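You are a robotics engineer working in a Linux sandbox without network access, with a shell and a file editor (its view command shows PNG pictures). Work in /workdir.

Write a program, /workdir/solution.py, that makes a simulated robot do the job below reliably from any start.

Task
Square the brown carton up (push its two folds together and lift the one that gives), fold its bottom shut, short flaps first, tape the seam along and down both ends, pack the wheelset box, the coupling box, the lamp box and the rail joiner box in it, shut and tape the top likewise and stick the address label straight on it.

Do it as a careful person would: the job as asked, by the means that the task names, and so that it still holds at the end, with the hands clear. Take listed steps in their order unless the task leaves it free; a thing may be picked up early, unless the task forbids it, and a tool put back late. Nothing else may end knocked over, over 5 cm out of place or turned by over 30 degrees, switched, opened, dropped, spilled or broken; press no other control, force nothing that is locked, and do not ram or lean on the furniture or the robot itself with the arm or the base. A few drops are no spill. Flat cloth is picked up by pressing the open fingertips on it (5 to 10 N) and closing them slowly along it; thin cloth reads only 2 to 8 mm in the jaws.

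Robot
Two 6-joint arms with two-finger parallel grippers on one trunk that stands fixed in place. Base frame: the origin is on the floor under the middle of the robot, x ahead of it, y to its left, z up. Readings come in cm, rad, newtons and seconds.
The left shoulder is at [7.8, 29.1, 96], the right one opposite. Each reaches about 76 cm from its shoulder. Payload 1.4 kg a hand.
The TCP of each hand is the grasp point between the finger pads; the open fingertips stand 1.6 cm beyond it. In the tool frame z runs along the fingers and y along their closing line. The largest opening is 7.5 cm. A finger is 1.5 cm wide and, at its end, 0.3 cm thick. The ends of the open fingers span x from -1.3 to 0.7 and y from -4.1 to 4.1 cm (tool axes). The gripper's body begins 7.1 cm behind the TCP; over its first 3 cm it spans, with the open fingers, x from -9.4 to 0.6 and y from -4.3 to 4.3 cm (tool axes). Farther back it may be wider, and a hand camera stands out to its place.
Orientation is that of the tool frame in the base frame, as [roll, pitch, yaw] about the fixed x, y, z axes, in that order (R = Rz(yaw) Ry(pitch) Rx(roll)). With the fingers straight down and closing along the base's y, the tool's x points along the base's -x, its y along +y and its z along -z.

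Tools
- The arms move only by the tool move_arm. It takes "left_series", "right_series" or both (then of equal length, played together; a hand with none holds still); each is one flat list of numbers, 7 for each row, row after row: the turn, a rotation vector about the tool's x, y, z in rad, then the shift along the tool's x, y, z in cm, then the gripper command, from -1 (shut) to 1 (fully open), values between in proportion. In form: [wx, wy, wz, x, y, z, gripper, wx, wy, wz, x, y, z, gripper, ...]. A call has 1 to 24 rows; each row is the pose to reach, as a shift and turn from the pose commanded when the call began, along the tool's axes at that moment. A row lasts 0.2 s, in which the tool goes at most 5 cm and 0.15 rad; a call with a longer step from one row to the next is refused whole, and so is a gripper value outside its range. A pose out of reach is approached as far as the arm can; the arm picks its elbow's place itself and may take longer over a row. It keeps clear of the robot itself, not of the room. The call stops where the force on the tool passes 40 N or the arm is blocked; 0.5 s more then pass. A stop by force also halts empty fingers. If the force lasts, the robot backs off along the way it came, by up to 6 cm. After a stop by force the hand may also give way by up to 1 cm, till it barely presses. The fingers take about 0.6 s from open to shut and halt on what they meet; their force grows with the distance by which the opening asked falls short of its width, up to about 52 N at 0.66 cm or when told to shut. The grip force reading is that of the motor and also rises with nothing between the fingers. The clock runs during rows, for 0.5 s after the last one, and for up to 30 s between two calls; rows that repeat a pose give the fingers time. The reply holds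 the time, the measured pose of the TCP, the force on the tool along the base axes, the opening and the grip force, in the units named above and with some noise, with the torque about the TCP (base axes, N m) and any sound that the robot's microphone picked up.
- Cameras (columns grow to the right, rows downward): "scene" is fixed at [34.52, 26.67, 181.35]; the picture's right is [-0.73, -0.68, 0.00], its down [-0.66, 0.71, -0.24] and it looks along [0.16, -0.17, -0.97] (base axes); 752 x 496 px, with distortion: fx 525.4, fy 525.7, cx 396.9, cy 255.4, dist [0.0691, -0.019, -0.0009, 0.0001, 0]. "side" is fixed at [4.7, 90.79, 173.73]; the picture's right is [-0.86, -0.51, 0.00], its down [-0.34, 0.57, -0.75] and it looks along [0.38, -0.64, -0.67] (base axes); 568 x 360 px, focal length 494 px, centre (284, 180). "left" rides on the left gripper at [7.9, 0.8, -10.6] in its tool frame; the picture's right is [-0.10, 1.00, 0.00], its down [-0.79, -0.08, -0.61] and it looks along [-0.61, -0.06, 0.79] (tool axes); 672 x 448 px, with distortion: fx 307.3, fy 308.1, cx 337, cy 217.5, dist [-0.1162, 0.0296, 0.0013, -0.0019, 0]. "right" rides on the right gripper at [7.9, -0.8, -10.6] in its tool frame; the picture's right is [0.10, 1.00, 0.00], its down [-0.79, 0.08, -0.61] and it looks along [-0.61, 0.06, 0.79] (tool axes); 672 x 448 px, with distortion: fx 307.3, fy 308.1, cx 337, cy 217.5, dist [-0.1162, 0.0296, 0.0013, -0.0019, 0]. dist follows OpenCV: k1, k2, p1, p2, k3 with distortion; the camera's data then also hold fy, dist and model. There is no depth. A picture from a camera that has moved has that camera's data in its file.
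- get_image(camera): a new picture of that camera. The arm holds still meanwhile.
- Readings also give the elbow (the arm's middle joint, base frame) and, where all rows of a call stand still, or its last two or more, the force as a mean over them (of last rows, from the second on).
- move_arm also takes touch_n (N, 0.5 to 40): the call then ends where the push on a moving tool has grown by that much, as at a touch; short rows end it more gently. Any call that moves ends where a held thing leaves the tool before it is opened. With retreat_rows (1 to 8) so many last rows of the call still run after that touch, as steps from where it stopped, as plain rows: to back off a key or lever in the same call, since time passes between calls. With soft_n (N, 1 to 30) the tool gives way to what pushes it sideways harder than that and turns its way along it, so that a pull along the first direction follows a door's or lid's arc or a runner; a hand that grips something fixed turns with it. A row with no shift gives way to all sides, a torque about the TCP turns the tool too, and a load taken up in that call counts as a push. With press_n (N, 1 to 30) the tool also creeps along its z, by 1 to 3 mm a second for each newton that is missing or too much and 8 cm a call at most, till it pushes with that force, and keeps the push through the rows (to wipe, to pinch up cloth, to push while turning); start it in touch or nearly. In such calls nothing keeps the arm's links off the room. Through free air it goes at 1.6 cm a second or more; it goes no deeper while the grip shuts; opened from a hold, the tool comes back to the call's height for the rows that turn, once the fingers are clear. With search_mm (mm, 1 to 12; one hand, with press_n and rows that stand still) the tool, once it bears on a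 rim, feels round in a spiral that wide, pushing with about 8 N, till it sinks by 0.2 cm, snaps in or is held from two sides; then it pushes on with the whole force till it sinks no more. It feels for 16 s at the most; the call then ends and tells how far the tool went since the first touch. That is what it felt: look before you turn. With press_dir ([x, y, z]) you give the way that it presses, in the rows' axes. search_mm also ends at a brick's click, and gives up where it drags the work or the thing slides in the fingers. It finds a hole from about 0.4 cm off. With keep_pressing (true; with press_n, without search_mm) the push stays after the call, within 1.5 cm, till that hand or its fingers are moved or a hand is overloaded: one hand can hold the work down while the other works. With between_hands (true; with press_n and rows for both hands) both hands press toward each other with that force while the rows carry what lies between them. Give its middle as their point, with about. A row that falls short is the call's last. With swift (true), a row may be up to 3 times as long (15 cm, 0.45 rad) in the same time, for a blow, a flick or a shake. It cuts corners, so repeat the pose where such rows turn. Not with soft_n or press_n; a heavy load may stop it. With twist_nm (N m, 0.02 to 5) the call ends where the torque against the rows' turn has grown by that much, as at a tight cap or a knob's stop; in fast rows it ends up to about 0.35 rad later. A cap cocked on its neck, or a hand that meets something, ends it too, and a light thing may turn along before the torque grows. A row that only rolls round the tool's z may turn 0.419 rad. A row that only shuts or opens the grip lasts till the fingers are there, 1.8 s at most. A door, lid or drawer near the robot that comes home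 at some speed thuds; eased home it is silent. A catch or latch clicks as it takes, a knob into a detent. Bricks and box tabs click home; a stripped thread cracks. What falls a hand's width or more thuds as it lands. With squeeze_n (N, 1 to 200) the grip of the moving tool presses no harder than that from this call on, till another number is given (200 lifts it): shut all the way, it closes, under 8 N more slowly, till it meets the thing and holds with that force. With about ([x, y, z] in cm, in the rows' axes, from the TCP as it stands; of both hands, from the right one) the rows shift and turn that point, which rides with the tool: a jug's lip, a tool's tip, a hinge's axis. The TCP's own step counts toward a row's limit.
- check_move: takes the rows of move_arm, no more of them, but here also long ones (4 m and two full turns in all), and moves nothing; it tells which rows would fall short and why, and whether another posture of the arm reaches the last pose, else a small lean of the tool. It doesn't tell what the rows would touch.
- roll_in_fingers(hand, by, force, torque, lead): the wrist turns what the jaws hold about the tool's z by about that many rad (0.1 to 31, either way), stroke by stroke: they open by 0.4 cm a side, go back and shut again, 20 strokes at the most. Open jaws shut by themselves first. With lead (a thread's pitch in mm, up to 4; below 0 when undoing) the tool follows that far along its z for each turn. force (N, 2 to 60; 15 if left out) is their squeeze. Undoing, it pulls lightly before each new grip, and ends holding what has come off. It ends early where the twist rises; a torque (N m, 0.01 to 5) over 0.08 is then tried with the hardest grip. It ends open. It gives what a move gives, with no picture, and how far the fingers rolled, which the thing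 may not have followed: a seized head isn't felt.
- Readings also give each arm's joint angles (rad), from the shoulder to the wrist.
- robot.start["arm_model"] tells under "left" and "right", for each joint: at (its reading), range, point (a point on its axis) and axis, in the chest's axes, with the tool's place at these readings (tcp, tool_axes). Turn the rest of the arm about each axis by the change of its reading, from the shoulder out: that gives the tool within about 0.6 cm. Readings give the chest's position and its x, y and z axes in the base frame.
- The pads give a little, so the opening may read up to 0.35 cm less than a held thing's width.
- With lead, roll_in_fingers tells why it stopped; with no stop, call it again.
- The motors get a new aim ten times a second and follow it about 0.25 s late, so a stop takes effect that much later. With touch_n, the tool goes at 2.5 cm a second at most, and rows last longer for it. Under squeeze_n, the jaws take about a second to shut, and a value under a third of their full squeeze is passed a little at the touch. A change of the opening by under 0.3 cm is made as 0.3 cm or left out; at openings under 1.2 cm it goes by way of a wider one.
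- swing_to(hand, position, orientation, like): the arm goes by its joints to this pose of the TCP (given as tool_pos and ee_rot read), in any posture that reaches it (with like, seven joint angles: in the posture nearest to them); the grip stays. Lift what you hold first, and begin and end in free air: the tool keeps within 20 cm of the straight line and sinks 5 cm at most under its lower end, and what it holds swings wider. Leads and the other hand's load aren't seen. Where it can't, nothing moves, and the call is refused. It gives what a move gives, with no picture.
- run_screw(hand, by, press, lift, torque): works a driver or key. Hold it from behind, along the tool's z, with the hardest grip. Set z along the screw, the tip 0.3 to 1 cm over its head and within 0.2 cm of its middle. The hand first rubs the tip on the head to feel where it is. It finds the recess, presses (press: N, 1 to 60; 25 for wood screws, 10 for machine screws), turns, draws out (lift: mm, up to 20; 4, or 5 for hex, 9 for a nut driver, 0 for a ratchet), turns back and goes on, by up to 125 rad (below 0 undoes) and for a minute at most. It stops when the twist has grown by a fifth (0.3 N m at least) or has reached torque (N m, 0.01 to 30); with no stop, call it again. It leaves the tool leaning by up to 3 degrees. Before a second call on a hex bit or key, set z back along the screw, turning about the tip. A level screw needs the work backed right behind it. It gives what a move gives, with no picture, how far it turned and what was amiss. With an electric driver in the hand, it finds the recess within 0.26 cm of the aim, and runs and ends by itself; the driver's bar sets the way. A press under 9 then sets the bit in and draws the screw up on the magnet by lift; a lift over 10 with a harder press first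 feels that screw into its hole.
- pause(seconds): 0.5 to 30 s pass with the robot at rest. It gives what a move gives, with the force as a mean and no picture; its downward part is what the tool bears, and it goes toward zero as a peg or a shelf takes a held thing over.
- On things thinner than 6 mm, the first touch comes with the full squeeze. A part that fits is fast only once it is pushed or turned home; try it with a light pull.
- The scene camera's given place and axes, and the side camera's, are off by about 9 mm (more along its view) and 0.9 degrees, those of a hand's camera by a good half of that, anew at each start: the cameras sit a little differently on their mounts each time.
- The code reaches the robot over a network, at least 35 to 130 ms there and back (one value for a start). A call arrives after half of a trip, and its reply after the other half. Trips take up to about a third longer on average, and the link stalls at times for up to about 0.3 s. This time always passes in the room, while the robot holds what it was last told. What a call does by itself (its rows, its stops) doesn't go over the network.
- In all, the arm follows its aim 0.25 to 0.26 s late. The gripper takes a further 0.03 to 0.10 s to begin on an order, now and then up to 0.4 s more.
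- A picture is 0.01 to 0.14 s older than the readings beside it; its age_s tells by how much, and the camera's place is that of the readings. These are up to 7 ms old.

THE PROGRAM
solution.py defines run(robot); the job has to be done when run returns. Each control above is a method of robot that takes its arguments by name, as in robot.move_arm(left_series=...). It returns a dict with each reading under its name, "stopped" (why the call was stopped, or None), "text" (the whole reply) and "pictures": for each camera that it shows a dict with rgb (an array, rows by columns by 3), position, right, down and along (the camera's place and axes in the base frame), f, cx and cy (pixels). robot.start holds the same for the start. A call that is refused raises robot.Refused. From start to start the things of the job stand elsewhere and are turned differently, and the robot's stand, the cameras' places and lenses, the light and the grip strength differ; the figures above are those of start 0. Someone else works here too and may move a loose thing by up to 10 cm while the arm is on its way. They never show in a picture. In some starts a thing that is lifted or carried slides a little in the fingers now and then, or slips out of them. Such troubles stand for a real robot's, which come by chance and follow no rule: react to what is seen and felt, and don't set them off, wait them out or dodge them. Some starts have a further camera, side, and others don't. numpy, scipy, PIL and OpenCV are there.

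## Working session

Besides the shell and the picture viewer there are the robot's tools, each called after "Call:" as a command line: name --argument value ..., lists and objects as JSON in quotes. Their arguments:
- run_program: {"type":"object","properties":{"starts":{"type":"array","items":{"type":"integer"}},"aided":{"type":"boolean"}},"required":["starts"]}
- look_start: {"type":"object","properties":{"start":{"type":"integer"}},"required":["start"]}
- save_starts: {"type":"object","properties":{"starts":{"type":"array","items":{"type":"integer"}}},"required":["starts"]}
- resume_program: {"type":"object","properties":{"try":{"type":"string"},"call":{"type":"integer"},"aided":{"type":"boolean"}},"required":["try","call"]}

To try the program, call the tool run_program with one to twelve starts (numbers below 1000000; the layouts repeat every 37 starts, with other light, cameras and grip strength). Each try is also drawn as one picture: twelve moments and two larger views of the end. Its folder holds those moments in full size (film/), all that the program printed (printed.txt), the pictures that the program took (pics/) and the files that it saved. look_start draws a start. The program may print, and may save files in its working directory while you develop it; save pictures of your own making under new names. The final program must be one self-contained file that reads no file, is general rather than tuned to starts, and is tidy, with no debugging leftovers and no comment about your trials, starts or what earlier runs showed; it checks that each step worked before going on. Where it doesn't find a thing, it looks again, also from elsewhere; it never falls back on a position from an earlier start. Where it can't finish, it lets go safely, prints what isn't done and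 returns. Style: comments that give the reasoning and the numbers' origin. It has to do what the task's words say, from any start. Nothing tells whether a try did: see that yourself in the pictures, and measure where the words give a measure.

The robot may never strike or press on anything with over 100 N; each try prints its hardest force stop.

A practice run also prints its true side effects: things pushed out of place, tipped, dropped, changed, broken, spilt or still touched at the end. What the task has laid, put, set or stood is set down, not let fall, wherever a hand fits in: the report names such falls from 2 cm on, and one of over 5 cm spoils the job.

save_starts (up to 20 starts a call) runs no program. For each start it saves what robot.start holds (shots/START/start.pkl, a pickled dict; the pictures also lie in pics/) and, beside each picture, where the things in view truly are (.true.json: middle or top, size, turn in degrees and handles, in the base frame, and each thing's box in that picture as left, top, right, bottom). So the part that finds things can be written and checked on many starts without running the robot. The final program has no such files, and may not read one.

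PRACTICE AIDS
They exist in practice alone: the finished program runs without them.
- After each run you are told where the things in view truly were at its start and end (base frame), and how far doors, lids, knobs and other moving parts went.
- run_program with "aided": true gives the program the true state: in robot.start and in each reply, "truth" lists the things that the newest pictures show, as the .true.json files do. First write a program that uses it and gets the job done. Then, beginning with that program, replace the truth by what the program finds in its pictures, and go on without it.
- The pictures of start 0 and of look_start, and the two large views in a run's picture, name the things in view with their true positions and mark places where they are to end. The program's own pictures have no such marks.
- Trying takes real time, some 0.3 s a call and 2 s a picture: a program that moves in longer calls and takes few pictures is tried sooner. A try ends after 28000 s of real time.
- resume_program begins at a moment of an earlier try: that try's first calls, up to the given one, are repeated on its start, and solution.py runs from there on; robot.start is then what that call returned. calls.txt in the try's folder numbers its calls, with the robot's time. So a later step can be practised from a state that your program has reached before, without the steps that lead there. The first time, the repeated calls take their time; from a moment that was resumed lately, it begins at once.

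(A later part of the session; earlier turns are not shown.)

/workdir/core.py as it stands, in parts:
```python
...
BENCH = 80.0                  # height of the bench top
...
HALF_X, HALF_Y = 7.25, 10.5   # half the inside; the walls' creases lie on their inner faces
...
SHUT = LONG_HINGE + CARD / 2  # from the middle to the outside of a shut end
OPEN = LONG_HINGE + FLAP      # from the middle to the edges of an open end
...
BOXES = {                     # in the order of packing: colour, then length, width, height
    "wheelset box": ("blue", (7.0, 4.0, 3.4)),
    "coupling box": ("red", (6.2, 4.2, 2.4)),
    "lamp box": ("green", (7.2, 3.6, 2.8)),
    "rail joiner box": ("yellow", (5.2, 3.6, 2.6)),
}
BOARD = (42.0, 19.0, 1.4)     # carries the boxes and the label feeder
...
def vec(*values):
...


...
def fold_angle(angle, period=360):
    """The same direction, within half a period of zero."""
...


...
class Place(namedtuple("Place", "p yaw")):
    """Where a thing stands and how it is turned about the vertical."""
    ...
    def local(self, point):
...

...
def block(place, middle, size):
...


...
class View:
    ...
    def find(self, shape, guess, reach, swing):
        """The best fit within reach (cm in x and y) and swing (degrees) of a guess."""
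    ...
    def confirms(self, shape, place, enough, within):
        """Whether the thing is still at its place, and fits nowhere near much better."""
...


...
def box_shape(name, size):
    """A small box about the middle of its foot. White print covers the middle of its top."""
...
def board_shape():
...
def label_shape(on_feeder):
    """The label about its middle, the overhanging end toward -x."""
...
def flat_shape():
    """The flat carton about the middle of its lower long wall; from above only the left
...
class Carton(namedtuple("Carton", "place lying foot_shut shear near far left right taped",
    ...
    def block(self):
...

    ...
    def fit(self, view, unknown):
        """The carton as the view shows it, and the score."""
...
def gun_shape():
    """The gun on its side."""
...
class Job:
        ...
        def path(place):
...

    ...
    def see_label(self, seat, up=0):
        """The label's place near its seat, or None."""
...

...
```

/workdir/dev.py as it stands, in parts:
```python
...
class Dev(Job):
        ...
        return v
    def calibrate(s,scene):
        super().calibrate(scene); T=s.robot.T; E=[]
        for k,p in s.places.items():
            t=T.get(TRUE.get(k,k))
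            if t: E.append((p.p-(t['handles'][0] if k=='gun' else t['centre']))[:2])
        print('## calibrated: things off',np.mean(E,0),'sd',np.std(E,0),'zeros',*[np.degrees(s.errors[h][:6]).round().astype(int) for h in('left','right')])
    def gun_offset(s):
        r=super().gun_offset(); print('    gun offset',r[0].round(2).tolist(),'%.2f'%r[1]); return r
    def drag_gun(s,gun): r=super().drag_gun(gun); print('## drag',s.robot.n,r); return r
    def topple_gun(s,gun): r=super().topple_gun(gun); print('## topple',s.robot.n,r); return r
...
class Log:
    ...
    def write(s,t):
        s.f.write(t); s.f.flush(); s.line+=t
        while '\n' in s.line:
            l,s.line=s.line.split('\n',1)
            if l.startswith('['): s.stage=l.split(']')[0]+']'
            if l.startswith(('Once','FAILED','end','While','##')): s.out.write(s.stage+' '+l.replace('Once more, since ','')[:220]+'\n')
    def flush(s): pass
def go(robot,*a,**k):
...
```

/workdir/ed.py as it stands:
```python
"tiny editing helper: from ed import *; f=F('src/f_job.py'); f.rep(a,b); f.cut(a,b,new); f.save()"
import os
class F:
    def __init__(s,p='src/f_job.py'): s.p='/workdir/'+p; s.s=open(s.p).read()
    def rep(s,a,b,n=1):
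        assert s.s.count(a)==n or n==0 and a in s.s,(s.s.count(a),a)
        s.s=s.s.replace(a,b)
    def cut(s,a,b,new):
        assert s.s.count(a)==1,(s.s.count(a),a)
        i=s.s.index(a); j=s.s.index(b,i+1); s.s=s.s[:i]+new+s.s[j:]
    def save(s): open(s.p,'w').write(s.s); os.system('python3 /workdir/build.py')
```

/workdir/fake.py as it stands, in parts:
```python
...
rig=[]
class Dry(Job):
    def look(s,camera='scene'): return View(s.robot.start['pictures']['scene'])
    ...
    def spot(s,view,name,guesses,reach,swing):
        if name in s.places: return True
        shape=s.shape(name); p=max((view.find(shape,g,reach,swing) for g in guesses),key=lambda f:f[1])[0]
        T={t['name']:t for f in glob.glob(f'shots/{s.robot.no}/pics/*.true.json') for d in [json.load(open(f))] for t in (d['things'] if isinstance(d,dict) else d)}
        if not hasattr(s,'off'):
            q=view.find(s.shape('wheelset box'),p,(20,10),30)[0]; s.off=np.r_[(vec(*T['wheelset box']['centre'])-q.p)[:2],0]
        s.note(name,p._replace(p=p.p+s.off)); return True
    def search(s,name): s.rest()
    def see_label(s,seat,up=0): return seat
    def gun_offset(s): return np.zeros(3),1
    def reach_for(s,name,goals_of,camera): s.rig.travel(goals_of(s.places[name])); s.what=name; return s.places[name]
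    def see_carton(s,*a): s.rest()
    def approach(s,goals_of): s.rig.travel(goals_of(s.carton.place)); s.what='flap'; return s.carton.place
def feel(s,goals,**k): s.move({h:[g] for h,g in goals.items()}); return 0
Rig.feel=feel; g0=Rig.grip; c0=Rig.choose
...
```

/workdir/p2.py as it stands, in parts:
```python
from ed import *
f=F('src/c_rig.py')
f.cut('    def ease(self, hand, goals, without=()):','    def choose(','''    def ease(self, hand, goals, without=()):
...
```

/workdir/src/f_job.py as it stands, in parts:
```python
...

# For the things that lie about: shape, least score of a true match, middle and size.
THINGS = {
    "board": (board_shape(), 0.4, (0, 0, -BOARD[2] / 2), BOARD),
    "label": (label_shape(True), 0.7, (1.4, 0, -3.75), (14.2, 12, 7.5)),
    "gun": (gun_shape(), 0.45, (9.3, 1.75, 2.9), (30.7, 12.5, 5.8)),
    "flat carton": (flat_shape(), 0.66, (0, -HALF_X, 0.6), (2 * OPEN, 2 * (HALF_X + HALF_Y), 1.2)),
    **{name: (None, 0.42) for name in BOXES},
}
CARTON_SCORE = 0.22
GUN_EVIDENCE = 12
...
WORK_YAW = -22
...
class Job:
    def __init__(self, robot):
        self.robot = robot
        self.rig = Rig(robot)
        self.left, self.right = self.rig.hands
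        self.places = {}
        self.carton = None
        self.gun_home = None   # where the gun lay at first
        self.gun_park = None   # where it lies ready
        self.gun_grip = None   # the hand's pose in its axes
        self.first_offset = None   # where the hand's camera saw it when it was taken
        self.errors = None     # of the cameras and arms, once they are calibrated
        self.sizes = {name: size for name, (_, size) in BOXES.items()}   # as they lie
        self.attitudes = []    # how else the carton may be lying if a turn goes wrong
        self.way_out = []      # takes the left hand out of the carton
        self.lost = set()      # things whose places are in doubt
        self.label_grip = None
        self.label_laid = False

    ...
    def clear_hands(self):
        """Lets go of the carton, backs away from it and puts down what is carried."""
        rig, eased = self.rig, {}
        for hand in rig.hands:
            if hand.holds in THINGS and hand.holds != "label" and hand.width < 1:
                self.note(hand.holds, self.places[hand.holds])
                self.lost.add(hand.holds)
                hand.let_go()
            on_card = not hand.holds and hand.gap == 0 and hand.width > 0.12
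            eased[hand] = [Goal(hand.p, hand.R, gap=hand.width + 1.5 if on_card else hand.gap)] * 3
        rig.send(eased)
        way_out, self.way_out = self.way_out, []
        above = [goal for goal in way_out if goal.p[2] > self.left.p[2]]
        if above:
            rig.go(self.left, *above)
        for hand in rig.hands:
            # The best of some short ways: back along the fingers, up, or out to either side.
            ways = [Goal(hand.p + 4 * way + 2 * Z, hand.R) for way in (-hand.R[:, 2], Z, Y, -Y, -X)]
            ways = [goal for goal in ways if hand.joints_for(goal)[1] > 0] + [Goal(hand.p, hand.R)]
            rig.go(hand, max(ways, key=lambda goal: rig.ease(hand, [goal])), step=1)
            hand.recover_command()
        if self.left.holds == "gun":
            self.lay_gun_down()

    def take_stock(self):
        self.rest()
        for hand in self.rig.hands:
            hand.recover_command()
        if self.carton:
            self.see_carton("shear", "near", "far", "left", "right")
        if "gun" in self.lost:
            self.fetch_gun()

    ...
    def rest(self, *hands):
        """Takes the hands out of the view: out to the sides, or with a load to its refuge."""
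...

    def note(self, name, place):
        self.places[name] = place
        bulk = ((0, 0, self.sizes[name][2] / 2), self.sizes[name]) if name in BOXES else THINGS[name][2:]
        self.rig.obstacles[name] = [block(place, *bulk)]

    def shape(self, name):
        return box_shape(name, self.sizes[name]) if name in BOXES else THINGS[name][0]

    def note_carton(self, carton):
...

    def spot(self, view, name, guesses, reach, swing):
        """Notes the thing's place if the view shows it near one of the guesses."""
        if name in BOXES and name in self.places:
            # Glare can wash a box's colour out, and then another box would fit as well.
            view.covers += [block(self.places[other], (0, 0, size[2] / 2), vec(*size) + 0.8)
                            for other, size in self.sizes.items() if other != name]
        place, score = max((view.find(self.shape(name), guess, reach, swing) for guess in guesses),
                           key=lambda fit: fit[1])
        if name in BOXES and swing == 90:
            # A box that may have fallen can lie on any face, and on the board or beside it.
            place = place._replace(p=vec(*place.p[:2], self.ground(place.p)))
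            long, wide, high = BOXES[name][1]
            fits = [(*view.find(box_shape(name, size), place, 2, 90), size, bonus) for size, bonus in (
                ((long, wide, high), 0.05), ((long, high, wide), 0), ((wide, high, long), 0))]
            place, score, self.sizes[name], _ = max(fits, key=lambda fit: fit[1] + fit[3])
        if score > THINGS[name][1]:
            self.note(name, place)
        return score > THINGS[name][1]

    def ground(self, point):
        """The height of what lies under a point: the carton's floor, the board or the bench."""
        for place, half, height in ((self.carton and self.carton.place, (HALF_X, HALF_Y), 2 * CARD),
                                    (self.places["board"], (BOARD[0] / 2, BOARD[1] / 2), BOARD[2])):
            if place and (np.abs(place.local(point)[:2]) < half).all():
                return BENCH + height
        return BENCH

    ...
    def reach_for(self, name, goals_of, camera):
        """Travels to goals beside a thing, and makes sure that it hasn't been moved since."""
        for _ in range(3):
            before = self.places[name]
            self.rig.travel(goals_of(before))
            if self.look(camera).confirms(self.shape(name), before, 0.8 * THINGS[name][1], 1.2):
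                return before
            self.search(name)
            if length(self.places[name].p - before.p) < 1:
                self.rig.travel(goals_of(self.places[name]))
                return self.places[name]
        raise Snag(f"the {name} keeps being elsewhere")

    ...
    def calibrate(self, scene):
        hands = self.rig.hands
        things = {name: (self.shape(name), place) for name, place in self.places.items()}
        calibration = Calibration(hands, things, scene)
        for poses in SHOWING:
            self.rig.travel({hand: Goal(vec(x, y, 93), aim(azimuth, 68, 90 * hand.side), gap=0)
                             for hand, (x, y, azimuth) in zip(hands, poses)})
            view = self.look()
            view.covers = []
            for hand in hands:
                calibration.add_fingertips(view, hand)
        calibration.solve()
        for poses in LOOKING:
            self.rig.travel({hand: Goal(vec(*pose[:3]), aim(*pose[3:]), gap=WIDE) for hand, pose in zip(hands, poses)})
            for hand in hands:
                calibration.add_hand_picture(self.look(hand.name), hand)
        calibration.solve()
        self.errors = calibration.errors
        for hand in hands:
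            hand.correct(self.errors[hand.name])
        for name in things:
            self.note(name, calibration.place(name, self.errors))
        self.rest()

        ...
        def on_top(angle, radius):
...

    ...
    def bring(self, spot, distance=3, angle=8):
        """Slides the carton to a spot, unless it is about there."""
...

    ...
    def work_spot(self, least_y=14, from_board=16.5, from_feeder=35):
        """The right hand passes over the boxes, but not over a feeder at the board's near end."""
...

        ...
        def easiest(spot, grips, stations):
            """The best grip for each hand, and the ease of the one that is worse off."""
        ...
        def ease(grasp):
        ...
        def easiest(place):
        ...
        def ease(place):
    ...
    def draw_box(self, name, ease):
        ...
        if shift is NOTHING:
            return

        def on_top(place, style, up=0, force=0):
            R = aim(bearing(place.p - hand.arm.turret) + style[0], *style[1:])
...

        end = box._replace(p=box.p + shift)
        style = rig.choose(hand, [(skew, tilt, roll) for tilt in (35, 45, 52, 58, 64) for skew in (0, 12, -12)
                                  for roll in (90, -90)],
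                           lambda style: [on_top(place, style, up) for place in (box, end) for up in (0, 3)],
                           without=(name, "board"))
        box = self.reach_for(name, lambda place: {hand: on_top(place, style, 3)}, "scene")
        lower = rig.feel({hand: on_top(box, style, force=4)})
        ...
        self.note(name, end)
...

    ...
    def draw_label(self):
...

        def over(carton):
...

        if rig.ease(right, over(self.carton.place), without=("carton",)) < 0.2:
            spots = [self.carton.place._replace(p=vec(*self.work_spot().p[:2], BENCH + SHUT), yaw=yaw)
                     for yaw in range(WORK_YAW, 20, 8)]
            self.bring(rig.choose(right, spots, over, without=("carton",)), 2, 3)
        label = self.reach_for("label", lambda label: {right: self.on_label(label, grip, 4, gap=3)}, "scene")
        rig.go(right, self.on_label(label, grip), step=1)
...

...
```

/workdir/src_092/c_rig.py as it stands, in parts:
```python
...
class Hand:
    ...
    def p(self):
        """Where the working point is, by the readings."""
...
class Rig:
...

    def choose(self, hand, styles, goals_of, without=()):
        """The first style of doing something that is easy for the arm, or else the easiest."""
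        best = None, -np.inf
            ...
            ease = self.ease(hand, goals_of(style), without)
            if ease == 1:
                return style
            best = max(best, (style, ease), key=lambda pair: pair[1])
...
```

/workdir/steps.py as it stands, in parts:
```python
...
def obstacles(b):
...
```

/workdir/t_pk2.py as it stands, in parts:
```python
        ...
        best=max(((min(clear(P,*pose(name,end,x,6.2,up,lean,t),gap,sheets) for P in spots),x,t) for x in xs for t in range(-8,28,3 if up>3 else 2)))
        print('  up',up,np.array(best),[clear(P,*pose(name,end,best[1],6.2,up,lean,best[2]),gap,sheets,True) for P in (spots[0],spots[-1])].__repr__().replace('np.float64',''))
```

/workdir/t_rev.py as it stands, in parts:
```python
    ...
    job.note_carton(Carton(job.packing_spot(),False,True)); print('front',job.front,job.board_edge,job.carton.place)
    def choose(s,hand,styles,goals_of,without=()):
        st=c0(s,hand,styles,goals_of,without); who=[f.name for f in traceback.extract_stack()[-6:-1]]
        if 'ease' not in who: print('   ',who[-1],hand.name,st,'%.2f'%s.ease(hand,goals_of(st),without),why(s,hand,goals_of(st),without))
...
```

```bash
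cd /workdir && python3 - <<'E'
from ed import *
g=F('src/c_rig.py')
g.rep('''    def choose(self, hand, styles, goals_of, without=()):
        """The first style of doing something that is easy for the arm, or else the easiest."""''','''    def choose(self, hand, styles, goals_of, without=(), enough=1):
        """The first style of doing something that is easy enough for the arm, or else the easiest."""''')
g.rep("            if ease == 1:\n","            if ease >= enough:\n")
g.save()
f=F('src/f_job.py')
f.rep('''        style = rig.choose(hand, [(skew, tilt, roll) for tilt in (35, 45, 52, 58, 64) for skew in (0, 12, -12)
                                  for roll in (90, -90)],
                           lambda style: [on_top(place, style, up) for place in (box, end) for up in (0, 3)],
                           without=(name, "board"))
''','''        style = rig.choose(hand, product((0, 12, -12, 24, 36), (25, 35, 45, 52, 58, 64), (90, -90)), lambda style: [
            on_top(place, style, up) for place in (box, end) for up in (0, 3)], without=(name, "board"))
''')
f.rep('''        if rig.ease(right, over(self.carton.place), without=("carton",)) < 0.2:
            spots = [self.carton.place._replace(p=vec(*self.work_spot().p[:2], BENCH + SHUT), yaw=yaw)
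                     for yaw in range(WORK_YAW, 20, 8)]
            self.bring(rig.choose(right, spots, over, without=("carton",)), 2, 3)
''','''        spots = [Place(vec(*self.work_spot().p[:2], BENCH + SHUT), yaw) for yaw in range(WORK_YAW, 20, 5)]
        self.bring(rig.choose(right, [self.carton.place, *spots], over, without=("carton",), enough=0.4), 2, 3)
''')
# tidy: things table, fallen boxes
f.rep('''# For the things that lie about: shape, least score of a true match, middle and size.
THINGS = {
    "board": (board_shape(), 0.4, (0, 0, -BOARD[2] / 2), BOARD),
    "label": (label_shape(True), 0.7, (1.4, 0, -3.75), (14.2, 12, 7.5)),
    "gun": (gun_shape(), 0.45, (9.3, 1.75, 2.9), (30.7, 12.5, 5.8)),
    "flat carton": (flat_shape(), 0.66, (0, -HALF_X, 0.6), (2 * OPEN, 2 * (HALF_X + HALF_Y), 1.2)),
    **{name: (None, 0.42) for name in BOXES},
}
''','''# A thing that lies about: its looks, the least score of a true match, and the middle and
# size of the room it takes. The scores lie between those of true and of false matches.
Thing = namedtuple("Thing", "shape score middle size")
THINGS = {
    "board": Thing(board_shape(), 0.4, (0, 0, -BOARD[2] / 2), BOARD),
    "label": Thing(label_shape(True), 0.7, (1.4, 0, -3.75), (14.2, 12, 7.5)),
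    "gun": Thing(gun_shape(), 0.45, (9.3, 1.75, 2.9), (30.7, 12.5, 5.8)),
    "flat carton": Thing(flat_shape(), 0.66, (0, -HALF_X, 0.6), (2 * OPEN, 2 * (HALF_X + HALF_Y), 1.2)),
}
''')
f.rep('''        bulk = ((0, 0, self.sizes[name][2] / 2), self.sizes[name]) if name in BOXES else THINGS[name][2:]
        self.rig.obstacles[name] = [block(place, *bulk)]

    def shape(self, name):
        return box_shape(name, self.sizes[name]) if name in BOXES else THINGS[name][0]
''','''        self.rig.obstacles[name] = [block(place, self.thing(name).middle, self.thing(name).size)]

    def thing(self, name):
        if name in BOXES:
            return Thing(box_shape(name, self.sizes[name]), 0.42, (0, 0, self.sizes[name][2] / 2), self.sizes[name])
        return THINGS[name]
''')
f.cut('    def spot(self, view, name, guesses, reach, swing):','    def ground(self, point):','''    def spot(self, view, name, guesses, reach, swing):
        """Notes the thing's place if the view shows it near one of the guesses."""
        strayed = name in BOXES and name in self.places
        if strayed:
            # Glare can wash a box's colour out, and then another box would fit as well.
            view.covers += [block(self.places[other], (0, 0, size[2] / 2), vec(*size) + 0.8)
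                            for other, size in self.sizes.items() if other != name]
        thing = self.thing(name)
        place, score = max((view.find(thing.shape, guess, reach, swing) for guess in guesses), key=lambda fit: fit[1])
        if strayed:
            # A box that may have fallen can lie on any face, and on the board or beside it.
            place = place._replace(p=vec(*place.p[:2], self.ground(place.p)))
            long, wide, high = BOXES[name][1]
            fits = [(*view.find(box_shape(name, size), place, 2, 90), size, bonus) for size, bonus in (
                ((long, wide, high), 0.05), ((long, high, wide), 0), ((wide, high, long), 0))]
            place, score, self.sizes[name], _ = max(fits, key=lambda fit: fit[1] + fit[3])
        if score > thing.score:
            self.note(name, place)
        return score > thing.score

''')
f.rep('''            if self.look(camera).confirms(self.shape(name), before, 0.8 * THINGS[name][1], 1.2):''','''            if self.look(camera).confirms(self.thing(name).shape, before, 0.8 * self.thing(name).score, 1.2):''')
f.rep('''things = {name: (self.shape(name), place)''','''things = {name: (self.thing(name).shape, place)''')
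f.rep('''            if hand.holds in THINGS and hand.holds != "label" and hand.width < 1:''','''            if hand.holds not in (None, "label") and hand.width < 1:''')
f.rep('''        self.rest()
        view = self.look()
        found = self.spot(view, "board"''','''        self.places = {}
        self.rest()
        view = self.look()
        found = self.spot(view, "board"''')
f.save()
g=F('fake.py')
g.s=g.s.replace("s.shape(name)","s.thing(name).shape").replace("s.shape('wheelset box')","s.thing('wheelset box').shape").replace("def choose(s,hand,styles,goals_of,without=()):\n    st=c0(s,hand,styles,goals_of,without)","def choose(s,hand,styles,goals_of,without=(),enough=1):\n    st=c0(s,hand,styles,goals_of,without,enough)")
g.save()
E
grep -n "self.shape(\|THINGS" src/f_job.py; sed -i 's/def choose(s,hand,styles,goals_of,without=()):/def choose(s,hand,styles,goals_of,without=(),enough=1):/; s/c0(s,hand,styles,goals_of,without)/c0(s,hand,styles,goals_of,without,enough)/' t_rev.py; python3 build.py && (python3 t_rev.py 3 9 > d0.txt 2>&1 & python3 fake.py 0 19 21 > d1.txt 2>&1; wait); grep -v "hand_over\|easiest" d0.txt | sed 's/np.float64//g'; cat d1.txt; grep -n "def cut" -A3 ed.py
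```

```text
10:THINGS = {
167:        return THINGS[name]
front 35.78076012728269 1.6617011843452527 Place(p=array([45.8, 29.7, 84.8]), yaw=-16)
wheelset box
coupling box
    draw_box right (0, 52, -90) 1.00 2:label#-32
  draw coupling box [ 72.7 -11.4  81.4] -1.07 -> [ 69.6 -19.9  81.4] 1.00 1s
lamp box
    draw_box right (0, 25, -90) 1.00 0:label#-65
  draw lamp box [ 60.3 -17.9  81.4] 0.18 -> [ 58.4 -20.2  81.4] 0.68 0s
rail joiner box
    draw_box right (36, 45, -90) 1.00 1:D
  draw rail joiner box [62.9 -8.9 81.4] -0.64 -> [ 62.9 -17.9  81.4] 0.72 1s
Place(p=array([45.8, 24.6, 84.8]), yaw=-22)
    draw_label right (-4.7, 0.5, -92, 84) 1.00 1:J5
    draw_label right Place(p=array([45.8, 24.6, 84.8]), yaw=8) 0.73 0:J6
    carry left (57, 54) 0.41 3:gun#-38
    carry right (64, 54) 0.51 1:label#-42
Place(p=array([45.8, 24.6, 84.8]), yaw=8) (-4.7, 0.5, -92, 76)
front 34.92848603105426 -4.199964529965502 Place(p=array([45. , 25. , 84.8]), yaw=-16)
wheelset box
coupling box
    draw_box right (0, 45, 90) 1.00 2:label#-37
  draw coupling box [ 70.4 -15.7  81.4] -0.56 -> [ 68.3 -21.3  81.4] 0.80 1s
lamp box
rail joiner box
    draw_box right (24, 25, -90) 0.45 2:label#-71
  draw rail joiner box [ 60.6 -13.6  81.4] 0.12 -> [ 57.6 -14.1  81.4] 0.55 1s
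Place(p=array([45. , 19.4, 84.8]), yaw=-22)
    draw_label right (-5.2, 0.5, -100, 84) 1.00 1:J5
    draw_label right Place(p=array([45. , 19.4, 84.8]), yaw=13) 0.64 0:J6
    carry left (65, 54) 1.00 1:D
    carry right (56, 54) 0.54 3:label#-41
Place(p=array([45. , 19.4, 84.8]), yaw=13) (-5.2, 0.5, -100, 76)
0 calls 378 rows 4144 51s hand_over:l ease 0.4(1:carton#-37) hand_over:l ease 0.2(1:carton#-37) carry:l ease 0.4(0:gun#-50)
19 calls 377 rows 4124 46s hand_over:l ease 0.3(0:carton#-37) hand_over:l ease 0.1(0:carton#-37) carry:l ease 0.4(1:gun#-44)
21 calls 385 rows 4262 57s easiest:l ease 0.5(1:gun#-86) easiest:l ease 0.5(1:gun#-86) [3](-0.02, 'r', 'D', 'try_travel') [3]body(-0.2, 'r', 'try_travel') carry:l ease -0.0(3:gun#-78) hand_over:l ease 0.3(0:carton#-37) hand_over:l ease 0.1(0:carton#-37) carry:l ease -0.0(1:gun#-78)
8:    def cut(s,a,b,new):
9-        assert s.s.count(a)==1,(s.s.count(a),a)
10-        i=s.s.index(a); j=s.s.index(b,i+1); s.s=s.s[:i]+new+s.s[j:]
11-    def save(s): open(s.p,'w').write(s.s); os.system('python3 /workdir/build.py')
```

```bash
cd /workdir && python3 - <<'E'
from ed import *
g=F('dev.py')
g.rep("    def drag_gun(s,gun):","""    def see_label(s,seat,up=0):
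        r=super().see_label(seat,up); t=s.robot.fresh.get('address label')
        print('## label',s.robot.n,r and (seat.local(r.p)[:2],round(r.yaw-seat.yaw,1)),'true',t and (seat.local(vec(*t['centre'])),round(float(fold_angle(t['yaw']-seat.yaw,90)),1),t['tilt'])); return r
    def draw_box(s,name,ease):
        p=s.places[name]; super().draw_box(name,ease); print('## drew',s.robot.n,name,p.p[:2],round(p.yaw),'->',s.places[name].p[:2],round(s.places[name].yaw),'ease %.1f'%ease(s.places[name]))
    def drag_gun(s,gun):""")
g.rep("s.out.write(s.stage+' '+l.replace('Once more, since ','')[:220]+'\\n')","s.out.write(s.stage+' '+l.replace('Once more, since ','').replace('np.float64','').replace('array','')[:220]+'\\n')")
g.rep("    def calibrate(s,scene):\n        super().calibrate(scene); T","    def calibrate(s,scene):\n        super().calibrate(scene); T")
g.rep("print('## calibrated: things off'","print('   calibrated: things off'")
g.save()
E
cat > solution.py <<'E'
import sys; sys.path.insert(0,'/workdir')
import dev
def run(robot): dev.go(robot)
E
```

```text
(no output)
```

Call:
run_program --starts '[3,9,0,2,4,11,23,26,27,32,33,36]' --aided true

```text
start 3: the program ran to its end; ended at 1632 s after 770 calls; force stops 0; side effects: none; picture: runs/094_start3/film.png
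truly, at the start (base frame, cm): brown carton middle [44.9, 33.0, 80.2], turned -79.0 degrees; wheelset box middle [70.1, -20.5, 83.1], turned 165.0 degrees; brown carton inside top [41.0, 32.2, 87.6], turned -79.0 degrees; coupling box middle [72.7, -11.5, 82.6], turned 167.0 degrees; lamp box middle [60.2, -17.8, 82.8], turned 163.0 degrees; rail joiner box middle [62.9, -8.8, 82.7], turned 163.0 degrees; address label middle [50.1, -10.1, 88.9], turned 75.0 degrees; label feeder middle [47.6, -9.4, 85.1], turned 75.0 degrees; brown carton back bottom flap middle [39.6, 17.1, 81.1], turned to 0.0 degrees (shut 90.0, open 0.0); brown carton front bottom flap middle [36.8, 31.3, 80.2], turned to 0.0 degrees (shut 90.0, open 0.0); spares board middle [60.8, -13.0, 80.7], turned 75.0 degrees; brown carton left bottom flap middle [36.5, 34.6, 80.8], turned to 0.0 degrees (shut 90.0, open 0.0); brown carton back wall middle [47.7, 18.7, 81.1], turned to 178.0 degrees (shut 90.0, open 0.0); brown carton left wall middle [44.2, 36.2, 80.8], turned to 2.0 degrees (shut 90.0, open 0.0); brown carton back top flap middle [55.8, 20.4, 81.1], turned to 0.0 degrees (shut 90.0, open 0.0); brown carton front top flap middle [53.0, 34.6, 80.2], turned to 0.0 degrees (shut 90.0, open 0.0)
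truly, at the end (base frame, cm): brown carton middle [52.9, 27.9, 84.7], turned -105.0 degrees; wheelset box middle [50.5, 34.4, 82.4], turned 74.0 degrees; brown carton inside top [45.7, 29.8, 80.8], turned -105.0 degrees; coupling box middle [72.6, -11.6, 82.6], turned 167.0 degrees; lamp box middle [58.6, -20.0, 82.8], turned 147.0 degrees; rail joiner box middle [62.9, -8.8, 82.7], turned 163.0 degrees; address label middle [50.1, -10.1, 88.9], turned 75.0 degrees; red tape gun middle [40.8, 63.4, 82.9], turned 108.0 degrees; brown carton left top flap middle [48.6, 40.1, 92.6], turned to 0.0 degrees (shut 90.0, open 0.0); brown carton back top flap middle [38.6, 31.8, 93.0], turned to 1.0 degrees (shut 90.0, open 0.0); brown carton left wall middle [48.6, 40.1, 84.7], turned to 89.9 degrees (shut 90.0, open 0.0); brown carton back wall middle [38.6, 31.8, 84.7], turned to 90.1 degrees (shut 90.0, open 0.0); brown carton left bottom flap middle [47.6, 36.6, 80.5], turned to 89.8 degrees (shut 90.0, open 0.0); brown carton back bottom flap middle [42.1, 30.8, 80.2], turned to 90.0 degrees (shut 90.0, open 0.0); brown carton front top flap middle [52.9, 27.9, 93.0], turned to 0.3 degrees (shut 90.0, open 0.0); brown carton right top flap middle [42.9, 19.5, 92.6], turned to 0.0 degrees (shut 90.0, open 0.0)
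truly, parts that move: brown carton back bottom flap turns from 90 (shut) to 0 (open) degrees: 0 at the start, -0.2 to 90.3 on the way, 90 at the end; brown carton front bottom flap turns from 90 (shut) to 0 (open) degrees: 0 at the start, -0.1 to 90.3 on the way, 90.1 at the end; brown carton left bottom flap turns from 90 (shut) to 0 (open) degrees: 0 at the start, -1.6 to 136.6 on the way, 89.8 at the end; brown carton back wall turns from 90 (shut) to 0 (open) degrees: 178 at the start, 45 to 178 on the way, 90.1 at the end; brown carton left wall turns from 90 (shut) to 0 (open) degrees: 2 at the start, 2 to 135 on the way, 89.9 at the end; brown carton back top flap turns from 90 (shut) to 0 (open) degrees: 0 at the start, 0 to 1.8 on the way, 1 at the end; brown carton front top flap turns from 90 (shut) to 0 (open) degrees: 0 at the start, -0.1 to 1.4 on the way, 0.3 at the end; brown carton left top flap turns from 90 (shut) to 0 (open) degrees: 0 at the start, 0 to 0 on the way, 0 at the end
 fingers missed the flap.
[3] nothing was felt where it should be.
[8] there is no way for the right hand to [ 73. -18.  88.].
[8] ## drew 419 wheelset box [ 75.1 -18.1] -16 -> [ 74.5 -18.3] -15 ease -0.8
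[8] ## drew 430 wheelset box [ 74.5 -18.3] -15 -> [ 73.3 -18.5] -15 ease -0.1
[8] ## drew 441 wheelset box [ 73.3 -18.5] -15 -> [ 73.3 -18.5] -15 ease -0.1
[9] ## drew 488 coupling box [ 72.7 -11.2] -13 -> [ 72.7 -11.3] -15 ease -1.6
[9] ## drew 499 coupling box [ 72.7 -11.3] -15 -> [ 72.7 -11.3] -14 ease -1.6
[9] ## drew 510 coupling box [ 72.7 -11.3] -14 -> [ 72.7 -11.3] -14 ease -1.6
[9] there is no way for the right hand to [ 71. -11.  87.].
[9] ## drew 529 coupling box [ 72.7 -11.3] -14 -> [ 72.7 -11.2] -14 ease -1.6
[9] ## drew 540 coupling box [ 72.7 -11.2] -14 -> [ 72.7 -11.3] -15 ease -1.6
[9] ## drew 552 coupling box [ 72.7 -11.3] -15 -> [ 72.6 -11.3] -15 ease -1.6
[9] there is no way for the right hand to [ 73. -11.  87.].
[9] ## drew 570 coupling box [ 72.6 -11.3] -15 -> [ 72.7 -11.3] -15 ease -1.6
[9] ## drew 582 coupling box [ 72.7 -11.3] -15 -> [ 72.6 -11.3] -15 ease -1.6
[9] ## drew 594 coupling box [ 72.6 -11.3] -15 -> [ 72.6 -11.3] -15 ease -1.6
[9] there is no way for the right hand to [ 73. -11.  87.].
[9] ## drew 612 coupling box [ 72.7 -11.3] -15 -> [ 72.7 -11.3] -15 ease -1.6
[9] ## drew 623 coupling box [ 72.7 -11.3] -15 -> [ 72.6 -11.3] -15 ease -1.6
[9] ## drew 635 coupling box [ 72.6 -11.3] -15 -> [ 72.7 -11.3] -15 ease -1.6
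[9] there is no way for the right hand to [ 73. -11.  87.].
[9] ## drew 654 coupling box [ 72.7 -11.3] -15 -> [ 72.6 -11.3] -15 ease -1.6
[9] ## drew 665 coupling box [ 72.6 -11.3] -15 -> [ 72.7 -11.3] -15 ease -1.6
[9] ## drew 676 coupling box [ 72.7 -11.3] -15 -> [ 72.7 -11.3] -15 ease -1.6
[9] there is no way for the right hand to [ 73. -11.  87.].
[9] ## drew 695 coupling box [ 72.7 -11.3] -14 -> [ 72.6 -11.3] -14 ease -1.6
[9] ## drew 707 coupling box [ 72.6 -11.3] -14 -> [ 72.6 -11.3] -14 ease -1.6
[9] ## drew 719 coupling box [ 72.6 -11.3] -14 -> [ 72.7 -11.3] -14 ease -1.6
[9] there is no way for the right hand to [ 73. -11.  87.].
[9] ## drew 738 coupling box [ 72.7 -11.3] -14 -> [ 72.6 -11.3] -14 ease -1.6
[9] ## drew 750 coupling box [ 72.6 -11.3] -14 -> [ 72.7 -11.3] -14 ease -1.6
[9] ## drew 762 coupling box [ 72.7 -11.3] -14 -> [ 72.6 -11.3] -14 ease -1.6
[9] FAILED at call 762 Snag('there is no way for the right hand to [ 73. -11.  87.]') ['attempt:1389']
[9] end call 770 t 1631.9 real 2105 s

start 9: the program ran to its end; ended at 1503 s after 668 calls; force stops 0; side effects: none; picture: runs/094_start9/film.png
truly, at the start (base frame, cm): wheelset box middle [68.4, -24.8, 83.1], turned 168.0 degrees; brown carton inside top [44.6, 31.4, 87.6], turned -92.0 degrees; coupling box middle [70.5, -15.6, 82.6], turned 170.0 degrees; lamp box middle [58.4, -22.6, 82.8], turned 166.0 degrees; rail joiner box middle [60.6, -13.5, 82.7], turned 166.0 degrees; address label middle [47.9, -15.4, 88.9], turned 78.0 degrees; label feeder middle [45.4, -14.9, 85.1], turned 78.0 degrees; spares board middle [58.7, -17.8, 80.7], turned 78.0 degrees; brown carton back bottom flap middle [39.9, 17.0, 81.1], turned to 0.0 degrees (shut 90.0, open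 0.0); brown carton front bottom flap middle [40.3, 31.5, 80.2], turned to 0.0 degrees (shut 90.0, open 0.0); brown carton left bottom flap middle [40.8, 34.8, 80.8], turned to 0.0 degrees (shut 90.0, open 0.0); brown carton back wall middle [48.2, 16.8, 81.1], turned to 178.0 degrees (shut 90.0, open 0.0); brown carton left wall middle [48.7, 34.5, 80.8], turned to 2.0 degrees (shut 90.0, open 0.0); brown carton back top flap middle [56.4, 16.6, 81.1], turned to 0.0 degrees (shut 90.0, open 0.0); brown carton front top flap middle [56.8, 31.0, 80.2], turned to 0.0 degrees (shut 90.0, open 0.0); brown carton left top flap middle [56.5, 34.3, 80.8], turned to 0.0 degrees (shut 90.0, open 0.0)
truly, at the end (base frame, cm): brown carton middle [52.9, 20.6, 84.7], turned -80.0 degrees; wheelset box middle [48.6, 24.4, 82.4], turned -76.0 degrees; brown carton inside top [45.6, 19.3, 80.8], turned -80.0 degrees; coupling box middle [50.0, 15.7, 81.9], turned 103.0 degrees; lamp box middle [43.0, 23.2, 82.1], turned -79.0 degrees; rail joiner box middle [44.8, 13.7, 82.0], turned -78.0 degrees; address label middle [43.4, 19.1, 89.5], turned 10.0 degrees; red tape gun middle [51.1, 50.7, 82.9], turned 0.0 degrees; brown carton left wall middle [43.7, 29.8, 84.7], turned to 89.8 degrees (shut 90.0, open 0.0); brown carton left top flap middle [44.4, 26.2, 88.9], turned to 89.9 degrees (shut 90.0, open 0.0); brown carton left bottom flap middle [44.4, 26.2, 80.5], turned to 89.7 degrees (shut 90.0, open 0.0); brown carton back top flap middle [41.9, 18.6, 89.3], turned to 90.2 degrees (shut 90.0, open 0.0); brown carton back wall middle [38.3, 18.0, 84.7], turned to 90.2 degrees (shut 90.0, open 0.0); brown carton front top flap middle [49.3, 20.0, 89.3], turned to 90.2 degrees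 (shut 90.0, open 0.0); brown carton back bottom flap middle [41.9, 18.6, 80.2], turned to 90.0 degrees (shut 90.0, open 0.0)
truly, parts that move: brown carton back bottom flap turns from 90 (shut) to 0 (open) degrees: 0 at the start, -0.6 to 90.3 on the way, 90 at the end; brown carton front bottom flap turns from 90 (shut) to 0 (open) degrees: 0 at the start, -0.9 to 90.3 on the way, 90 at the end; brown carton left bottom flap turns from 90 (shut) to 0 (open) degrees: 0 at the start, -0.3 to 135.8 on the way, 89.7 at the end; brown carton back wall turns from 90 (shut) to 0 (open) degrees: 178 at the start, 45 to 178 on the way, 90.2 at the end; brown carton left wall turns from 90 (shut) to 0 (open) degrees: 2 at the start, 2 to 135 on the way, 89.8 at the end; brown carton back top flap turns from 90 (shut) to 0 (open) degrees: 0 at the start, -45.6 to 90.3 on the way, 90.2 at the end; brown carton front top flap turns from 90 (shut) to 0 (open) degrees: 0 at the start, -0.3 to 90.3 on the way, 90.2 at the end; brown carton left top flap turns from 90 (shut) to 0 (open) degrees: 0 at the start, 0 to 129.8 on the way, 89.9 at the end
[9] ## drew 321 coupling box [ 70.6 -15.9] -11 -> [ 68.6 -20.8] -17 ease -0.1
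[9] ## drew 335 coupling box [ 68.6 -20.8] -17 -> [ 67.1 -22.3] -17 ease 0.3
[11] ## drew 418 rail joiner box [ 60.8 -13.7] -15 -> [ 58.6 -13.8] -16 ease 0.4
[16] ## label 634 (([ 0.1, -0.7]), (0.5)) true (([ 0. , -0.7,  0.5]), 1.0, 14)
[16] ## label 668 (([ 0. , -0.7]), (0.5)) true (([-0. , -0.6, -0.1]), 0.6, 0)
[16] end call 668 t 1501.7 real 2001 s

start 0: the program did not end by itself; ended at 436 s after 180 calls; force stops 0; side effects: pk gun is still touched; picture: runs/094_start0/film.png
truly, at the start (base frame, cm): brown carton middle [48.3, 27.5, 80.2], turned -67.0 degrees; wheelset box middle [51.1, -7.7, 83.1], turned -2.0 degrees; brown carton inside top [44.7, 25.9, 87.6], turned -67.0 degrees; coupling box middle [50.7, -17.1, 82.6], turned 0.0 degrees; lamp box middle [61.4, -8.1, 82.8], turned -4.0 degrees; rail joiner box middle [60.8, -17.4, 82.7], turned -4.0 degrees; address label middle [73.0, -13.2, 88.9], turned -92.0 degrees; brown carton front bottom flap middle [40.8, 24.2, 80.2], turned to 0.0 degrees (shut 90.0, open 0.0); brown carton left bottom flap middle [39.8, 27.3, 80.8], turned to 0.0 degrees (shut 90.0, open 0.0); brown carton back bottom flap middle [46.5, 10.9, 81.1], turned to 0.0 degrees (shut 90.0, open 0.0); spares board middle [62.0, -12.9, 80.7], turned -92.0 degrees; brown carton right bottom flap middle [48.2, 8.1, 80.4], turned to -0.0 degrees (shut 90.0, open 0.0); brown carton left wall middle [47.0, 30.5, 80.8], turned to 2.0 degrees (shut 90.0, open 0.0); brown carton back wall middle [54.1, 14.2, 81.1], turned to 178.0 degrees (shut 90.0, open 0.0); brown carton right wall middle [55.4, 11.2, 80.4], turned to 2.0 degrees (shut 90.0, open 0.0); brown carton left top flap middle [54.3, 33.6,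 80.8], turned to 0.0 degrees (shut 90.0, open 0.0)
truly, at the end (base frame, cm): brown carton middle [40.7, 16.7, 91.9], turned -109.0 degrees; wheelset box middle [51.1, -7.7, 83.1], turned -2.0 degrees; brown carton inside top [47.8, 14.3, 95.9], turned -109.0 degrees; coupling box middle [50.7, -17.1, 82.6], turned 0.0 degrees; lamp box middle [61.4, -8.1, 82.8], turned -4.0 degrees; rail joiner box middle [60.8, -17.4, 82.7], turned -4.0 degrees; address label middle [73.0, -13.2, 88.9], turned -92.0 degrees; red tape gun middle [45.5, 58.9, 88.9], turned 98.0 degrees; brown carton left wall middle [51.2, 24.3, 91.9], turned to 89.2 degrees (shut 90.0, open 0.0); brown carton left top flap middle [51.2, 24.3, 84.0], turned to -0.0 degrees (shut 90.0, open 0.0); brown carton left bottom flap middle [50.0, 20.8, 96.3], turned to 86.6 degrees (shut 90.0, open 0.0); brown carton front top flap middle [40.8, 16.7, 83.6], turned to 1.0 degrees (shut 90.0, open 0.0); brown carton front bottom flap middle [43.0, 15.9, 99.3], turned to 39.8 degrees (shut 90.0, open 0.0); brown carton back wall middle [54.7, 11.6, 91.9], turned to 90.8 degrees (shut 90.0, open 0.0); brown carton back top flap middle [54.7, 11.7, 83.6], turned to 0.3 degrees (shut 90.0, open 0.0); brown carton back bottom flap middle [52.6, 12.4, 99.4], turned to 37.3 degrees (shut 90.0, open 0.0)
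truly, parts that move: brown carton front bottom flap turns from 90 (shut) to 0 (open) degrees: 0 at the start, -0.9 to 81.8 on the way, 39.8 at the end; brown carton left bottom flap turns from 90 (shut) to 0 (open) degrees: 0 at the start, -0.8 to 136.3 on the way, 86.6 at the end; brown carton back bottom flap turns from 90 (shut) to 0 (open) degrees: 0 at the start, -0.2 to 82.6 on the way, 37.3 at the end; brown carton right bottom flap turns from 90 (shut) to 0 (open) degrees: -0 at the start, -1.4 to 135.4 on the way, 86.4 at the end; brown carton left wall turns from 90 (shut) to 0 (open) degrees: 2 at the start, 2 to 135 on the way, 89.2 at the end; brown carton back wall turns from 90 (shut) to 0 (open) degrees: 178 at the start, 45 to 178 on the way, 90.8 at the end; brown carton right wall turns from 90 (shut) to 0 (open) degrees: 2 at the start, 2 to 135 on the way, 89.2 at the end; brown carton left top flap turns from 90 (shut) to 0 (open) degrees: 0 at the start, 0 to 0 on the way, -0 at the end

start 2: the program ran to its end; ended at 1568 s after 700 calls; force stops 0; side effects: none; picture: runs/094_start2/film.png
truly, at the start (base frame, cm): brown carton middle [50.9, 20.3, 80.2], turned -89.0 degrees; wheelset box middle [45.9, -12.6, 83.1], turned -2.0 degrees; brown carton inside top [46.9, 20.3, 87.6], turned -89.0 degrees; coupling box middle [45.5, -22.0, 82.6], turned 0.0 degrees; lamp box middle [56.2, -12.9, 82.8], turned -4.0 degrees; rail joiner box middle [55.6, -22.3, 82.7], turned -4.0 degrees; address label middle [67.7, -18.0, 88.9], turned -92.0 degrees; spares board middle [56.7, -17.7, 80.7], turned -92.0 degrees; brown carton back bottom flap middle [42.8, 5.7, 81.1], turned to 0.0 degrees (shut 90.0, open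 0.0); brown carton right bottom flap middle [43.2, 2.5, 80.4], turned to -0.0 degrees (shut 90.0, open 0.0); brown carton front bottom flap middle [42.6, 20.2, 80.2], turned to 0.0 degrees (shut 90.0, open 0.0); brown carton left bottom flap middle [43.0, 23.5, 80.8], turned to 0.0 degrees (shut 90.0, open 0.0); label feeder middle [70.3, -18.1, 85.1], turned -92.0 degrees; brown carton back wall middle [51.0, 5.8, 81.1], turned to 178.0 degrees (shut 90.0, open 0.0); brown carton right wall middle [51.1, 2.5, 80.4], turned to 2.0 degrees (shut 90.0, open 0.0); brown carton left wall middle [50.9, 23.6, 80.8], turned to 2.0 degrees (shut 90.0, open 0.0)
truly, at the end (base frame, cm): brown carton middle [52.7, 11.4, 84.7], turned -112.0 degrees; wheelset box middle [51.7, 17.6, 82.4], turned 67.0 degrees; brown carton inside top [45.9, 14.2, 80.8], turned -112.0 degrees; coupling box middle [47.2, 7.9, 81.9], turned 68.0 degrees; lamp box middle [46.5, 19.6, 82.1], turned 67.0 degrees; rail joiner box middle [42.1, 9.4, 82.0], turned 69.0 degrees; address label middle [43.4, 15.1, 89.5], turned -22.0 degrees; red tape gun middle [49.8, 43.9, 82.9], turned 7.0 degrees; brown carton left wall middle [49.9, 24.1, 84.7], turned to 89.8 degrees (shut 90.0, open 0.0); brown carton left top flap middle [48.5, 20.7, 88.9], turned to 90.0 degrees (shut 90.0, open 0.0); brown carton back wall middle [39.0, 17.0, 84.7], turned to 90.2 degrees (shut 90.0, open 0.0); brown carton back top flap middle [42.4, 15.6, 89.3], turned to 90.3 degrees (shut 90.0, open 0.0); brown carton left bottom flap middle [48.5, 20.7, 80.5], turned to 89.7 degrees (shut 90.0, open 0.0)
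truly, parts that move: brown carton back bottom flap turns from 90 (shut) to 0 (open) degrees: 0 at the start, 0 to 90.3 on the way, 90 at the end; brown carton right bottom flap turns from 90 (shut) to 0 (open) degrees: -0 at the start, -0.4 to 136.1 on the way, 89.7 at the end; brown carton front bottom flap turns from 90 (shut) to 0 (open) degrees: 0 at the start, -0.4 to 90.3 on the way, 90 at the end; brown carton left bottom flap turns from 90 (shut) to 0 (open) degrees: 0 at the start, -0.5 to 136.5 on the way, 89.7 at the end; brown carton back wall turns from 90 (shut) to 0 (open) degrees: 178 at the start, 45 to 178 on the way, 90.2 at the end; brown carton right wall turns from 90 (shut) to 0 (open) degrees: 2 at the start, 2 to 135 on the way, 89.8 at the end; brown carton left wall turns from 90 (shut) to 0 (open) degrees: 2 at the start, 2 to 135 on the way, 89.8 at the end; brown carton right top flap turns from 90 (shut) to 0 (open) degrees: -0 at the start, -0.2 to 136.5 on the way, 90 at the end
[6] a move was stopped: stopped in row 3 (left hand): the held thing left the tool; .
[6] ## find_gun 240: ev 83 [59.  35.4 82.5] ypr [-162   -1    0] | true [59.2 35.5 82.4] ypr [-162    0    0] off 0.3 cm 1 deg
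[6] a move was stopped: stopped in row 4 (left hand): the held thing left the tool; .
[6] ## find_gun 261: ev 84 [60.  35.5 82.5] ypr [-161   -2    0] | true [60.1 35.8 82.4] ypr [-162    0    0] off 0.3 cm 2 deg
[6] ## drag 273 True
[6] ## find_gun 278: ev 116 [46.  43.8 82.7] ypr [-156   -3   -1] | true [46.1 44.  82.4] ypr [-157    0    0] off 0.3 cm 3 deg
[6] ## carry 281 grip [3.1 0.  1.4] [-0.3  0.  -1. ] width 2.18
[6] ## find_gun 292: ev 74 [42.7 62.2 82.7] ypr [100  -4   0] | true [43.3 61.5 82.4] ypr [97  0  0] off 0.9 cm 5 deg
[14] the gun has slid in the fingers.
[16] ## label 669 (([ 0.1, -0.3]), (0.4)) true (([-0. , -0.2,  0.6]), 0.2, 4)
[16] ## label 700 (([-0. , -0.4]), (-0.2)) true (([-0.1, -0.2, -0.1]), 0.2, 0)
[16] end call 700 t 1566.0 real 2232 s

start 4: the program ran to its end; ended at 1354 s after 619 calls; force stops 0; side effects: none; picture: runs/094_start4/film.png
truly, at the start (base frame, cm): brown carton middle [49.7, 16.8, 80.2], turned -83.0 degrees; wheelset box middle [50.0, -17.7, 83.1], turned 0.0 degrees; brown carton inside top [45.8, 16.3, 87.6], turned -83.0 degrees; coupling box middle [49.9, -27.1, 82.6], turned 2.0 degrees; lamp box middle [60.3, -17.7, 82.8], turned -2.0 degrees; rail joiner box middle [60.0, -27.1, 82.7], turned -2.0 degrees; address label middle [72.0, -22.5, 88.9], turned -90.0 degrees; brown carton front bottom flap middle [41.5, 15.8, 80.2], turned to 0.0 degrees (shut 90.0, open 0.0); brown carton left bottom flap middle [41.6, 19.1, 80.8], turned to 0.0 degrees (shut 90.0, open 0.0); brown carton back bottom flap middle [43.2, 1.4, 81.1], turned to 0.0 degrees (shut 90.0, open 0.0); brown carton right bottom flap middle [44.0, -1.8, 80.4], turned to -0.0 degrees (shut 90.0, open 0.0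); brown carton left wall middle [49.4, 20.0, 80.8], turned to 2.0 degrees (shut 90.0, open 0.0); brown carton back wall middle [51.4, 2.4, 81.1], turned to 178.0 degrees (shut 90.0, open 0.0); brown carton right wall middle [51.8, -0.9, 80.4], turned to 2.0 degrees (shut 90.0, open 0.0); brown carton left top flap middle [57.2, 20.9, 80.8], turned to 0.0 degrees (shut 90.0, open 0.0); brown carton front top flap middle [58.0, 17.8, 80.2], turned to 0.0 degrees (shut 90.0, open 0.0)
truly, at the end (base frame, cm): brown carton middle [55.3, 10.9, 84.7], turned -111.0 degrees; wheelset box middle [53.1, 17.0, 82.4], turned 71.0 degrees; brown carton inside top [48.3, 13.5, 80.8], turned -111.0 degrees; coupling box middle [49.5, 7.9, 81.9], turned 70.0 degrees; lamp box middle [48.0, 18.9, 82.1], turned 70.0 degrees; rail joiner box middle [44.4, 9.4, 82.0], turned 68.0 degrees; address label middle [45.9, 14.2, 89.5], turned -21.0 degrees; red tape gun middle [56.5, 38.9, 82.9], turned -11.0 degrees; ballast bowl middle [3.0, 82.0, 83.4], turned -90.0 degrees; brown carton left wall middle [52.1, 23.5, 84.7], turned to 89.8 degrees (shut 90.0, open 0.0); brown carton left top flap middle [50.8, 20.0, 88.9], turned to 89.9 degrees (shut 90.0, open 0.0); brown carton back wall middle [41.4, 16.1, 84.7], turned to 90.2 degrees (shut 90.0, open 0.0); brown carton back top flap middle [44.8, 14.8, 89.3], turned to 90.2 degrees (shut 90.0, open 0.0)
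truly, parts that move: brown carton front bottom flap turns from 90 (shut) to 0 (open) degrees: 0 at the start, -0.5 to 90.3 on the way, 90 at the end; brown carton left bottom flap turns from 90 (shut) to 0 (open) degrees: 0 at the start, -0.5 to 137.3 on the way, 89.7 at the end; brown carton back bottom flap turns from 90 (shut) to 0 (open) degrees: 0 at the start, -0.2 to 90.3 on the way, 90 at the end; brown carton right bottom flap turns from 90 (shut) to 0 (open) degrees: -0 at the start, -0.9 to 136.7 on the way, 89.7 at the end; brown carton left wall turns from 90 (shut) to 0 (open) degrees: 2 at the start, 2 to 135 on the way, 89.8 at the end; brown carton back wall turns from 90 (shut) to 0 (open) degrees: 178 at the start, 45 to 178 on the way, 90.2 at the end; brown carton right wall turns from 90 (shut) to 0 (open) degrees: 2 at the start, 2 to 92.5 on the way, 89.8 at the end; brown carton left top flap turns from 90 (shut) to 0 (open) degrees: 0 at the start, 0 to 129.8 on the way, 89.9 at the end
[16] ## label 586 (([-0.1, -0.4]), (-0.4)) true (([-0.2, -0.1,  0.5]), 0.0, 1)
[16] ## label 619 (([-0.1, -0.4]), (0.0)) true (([-0.3, -0.2, -0.1]), 0.4, 0)
[16] end call 619 t 1352.8 real 1833 s

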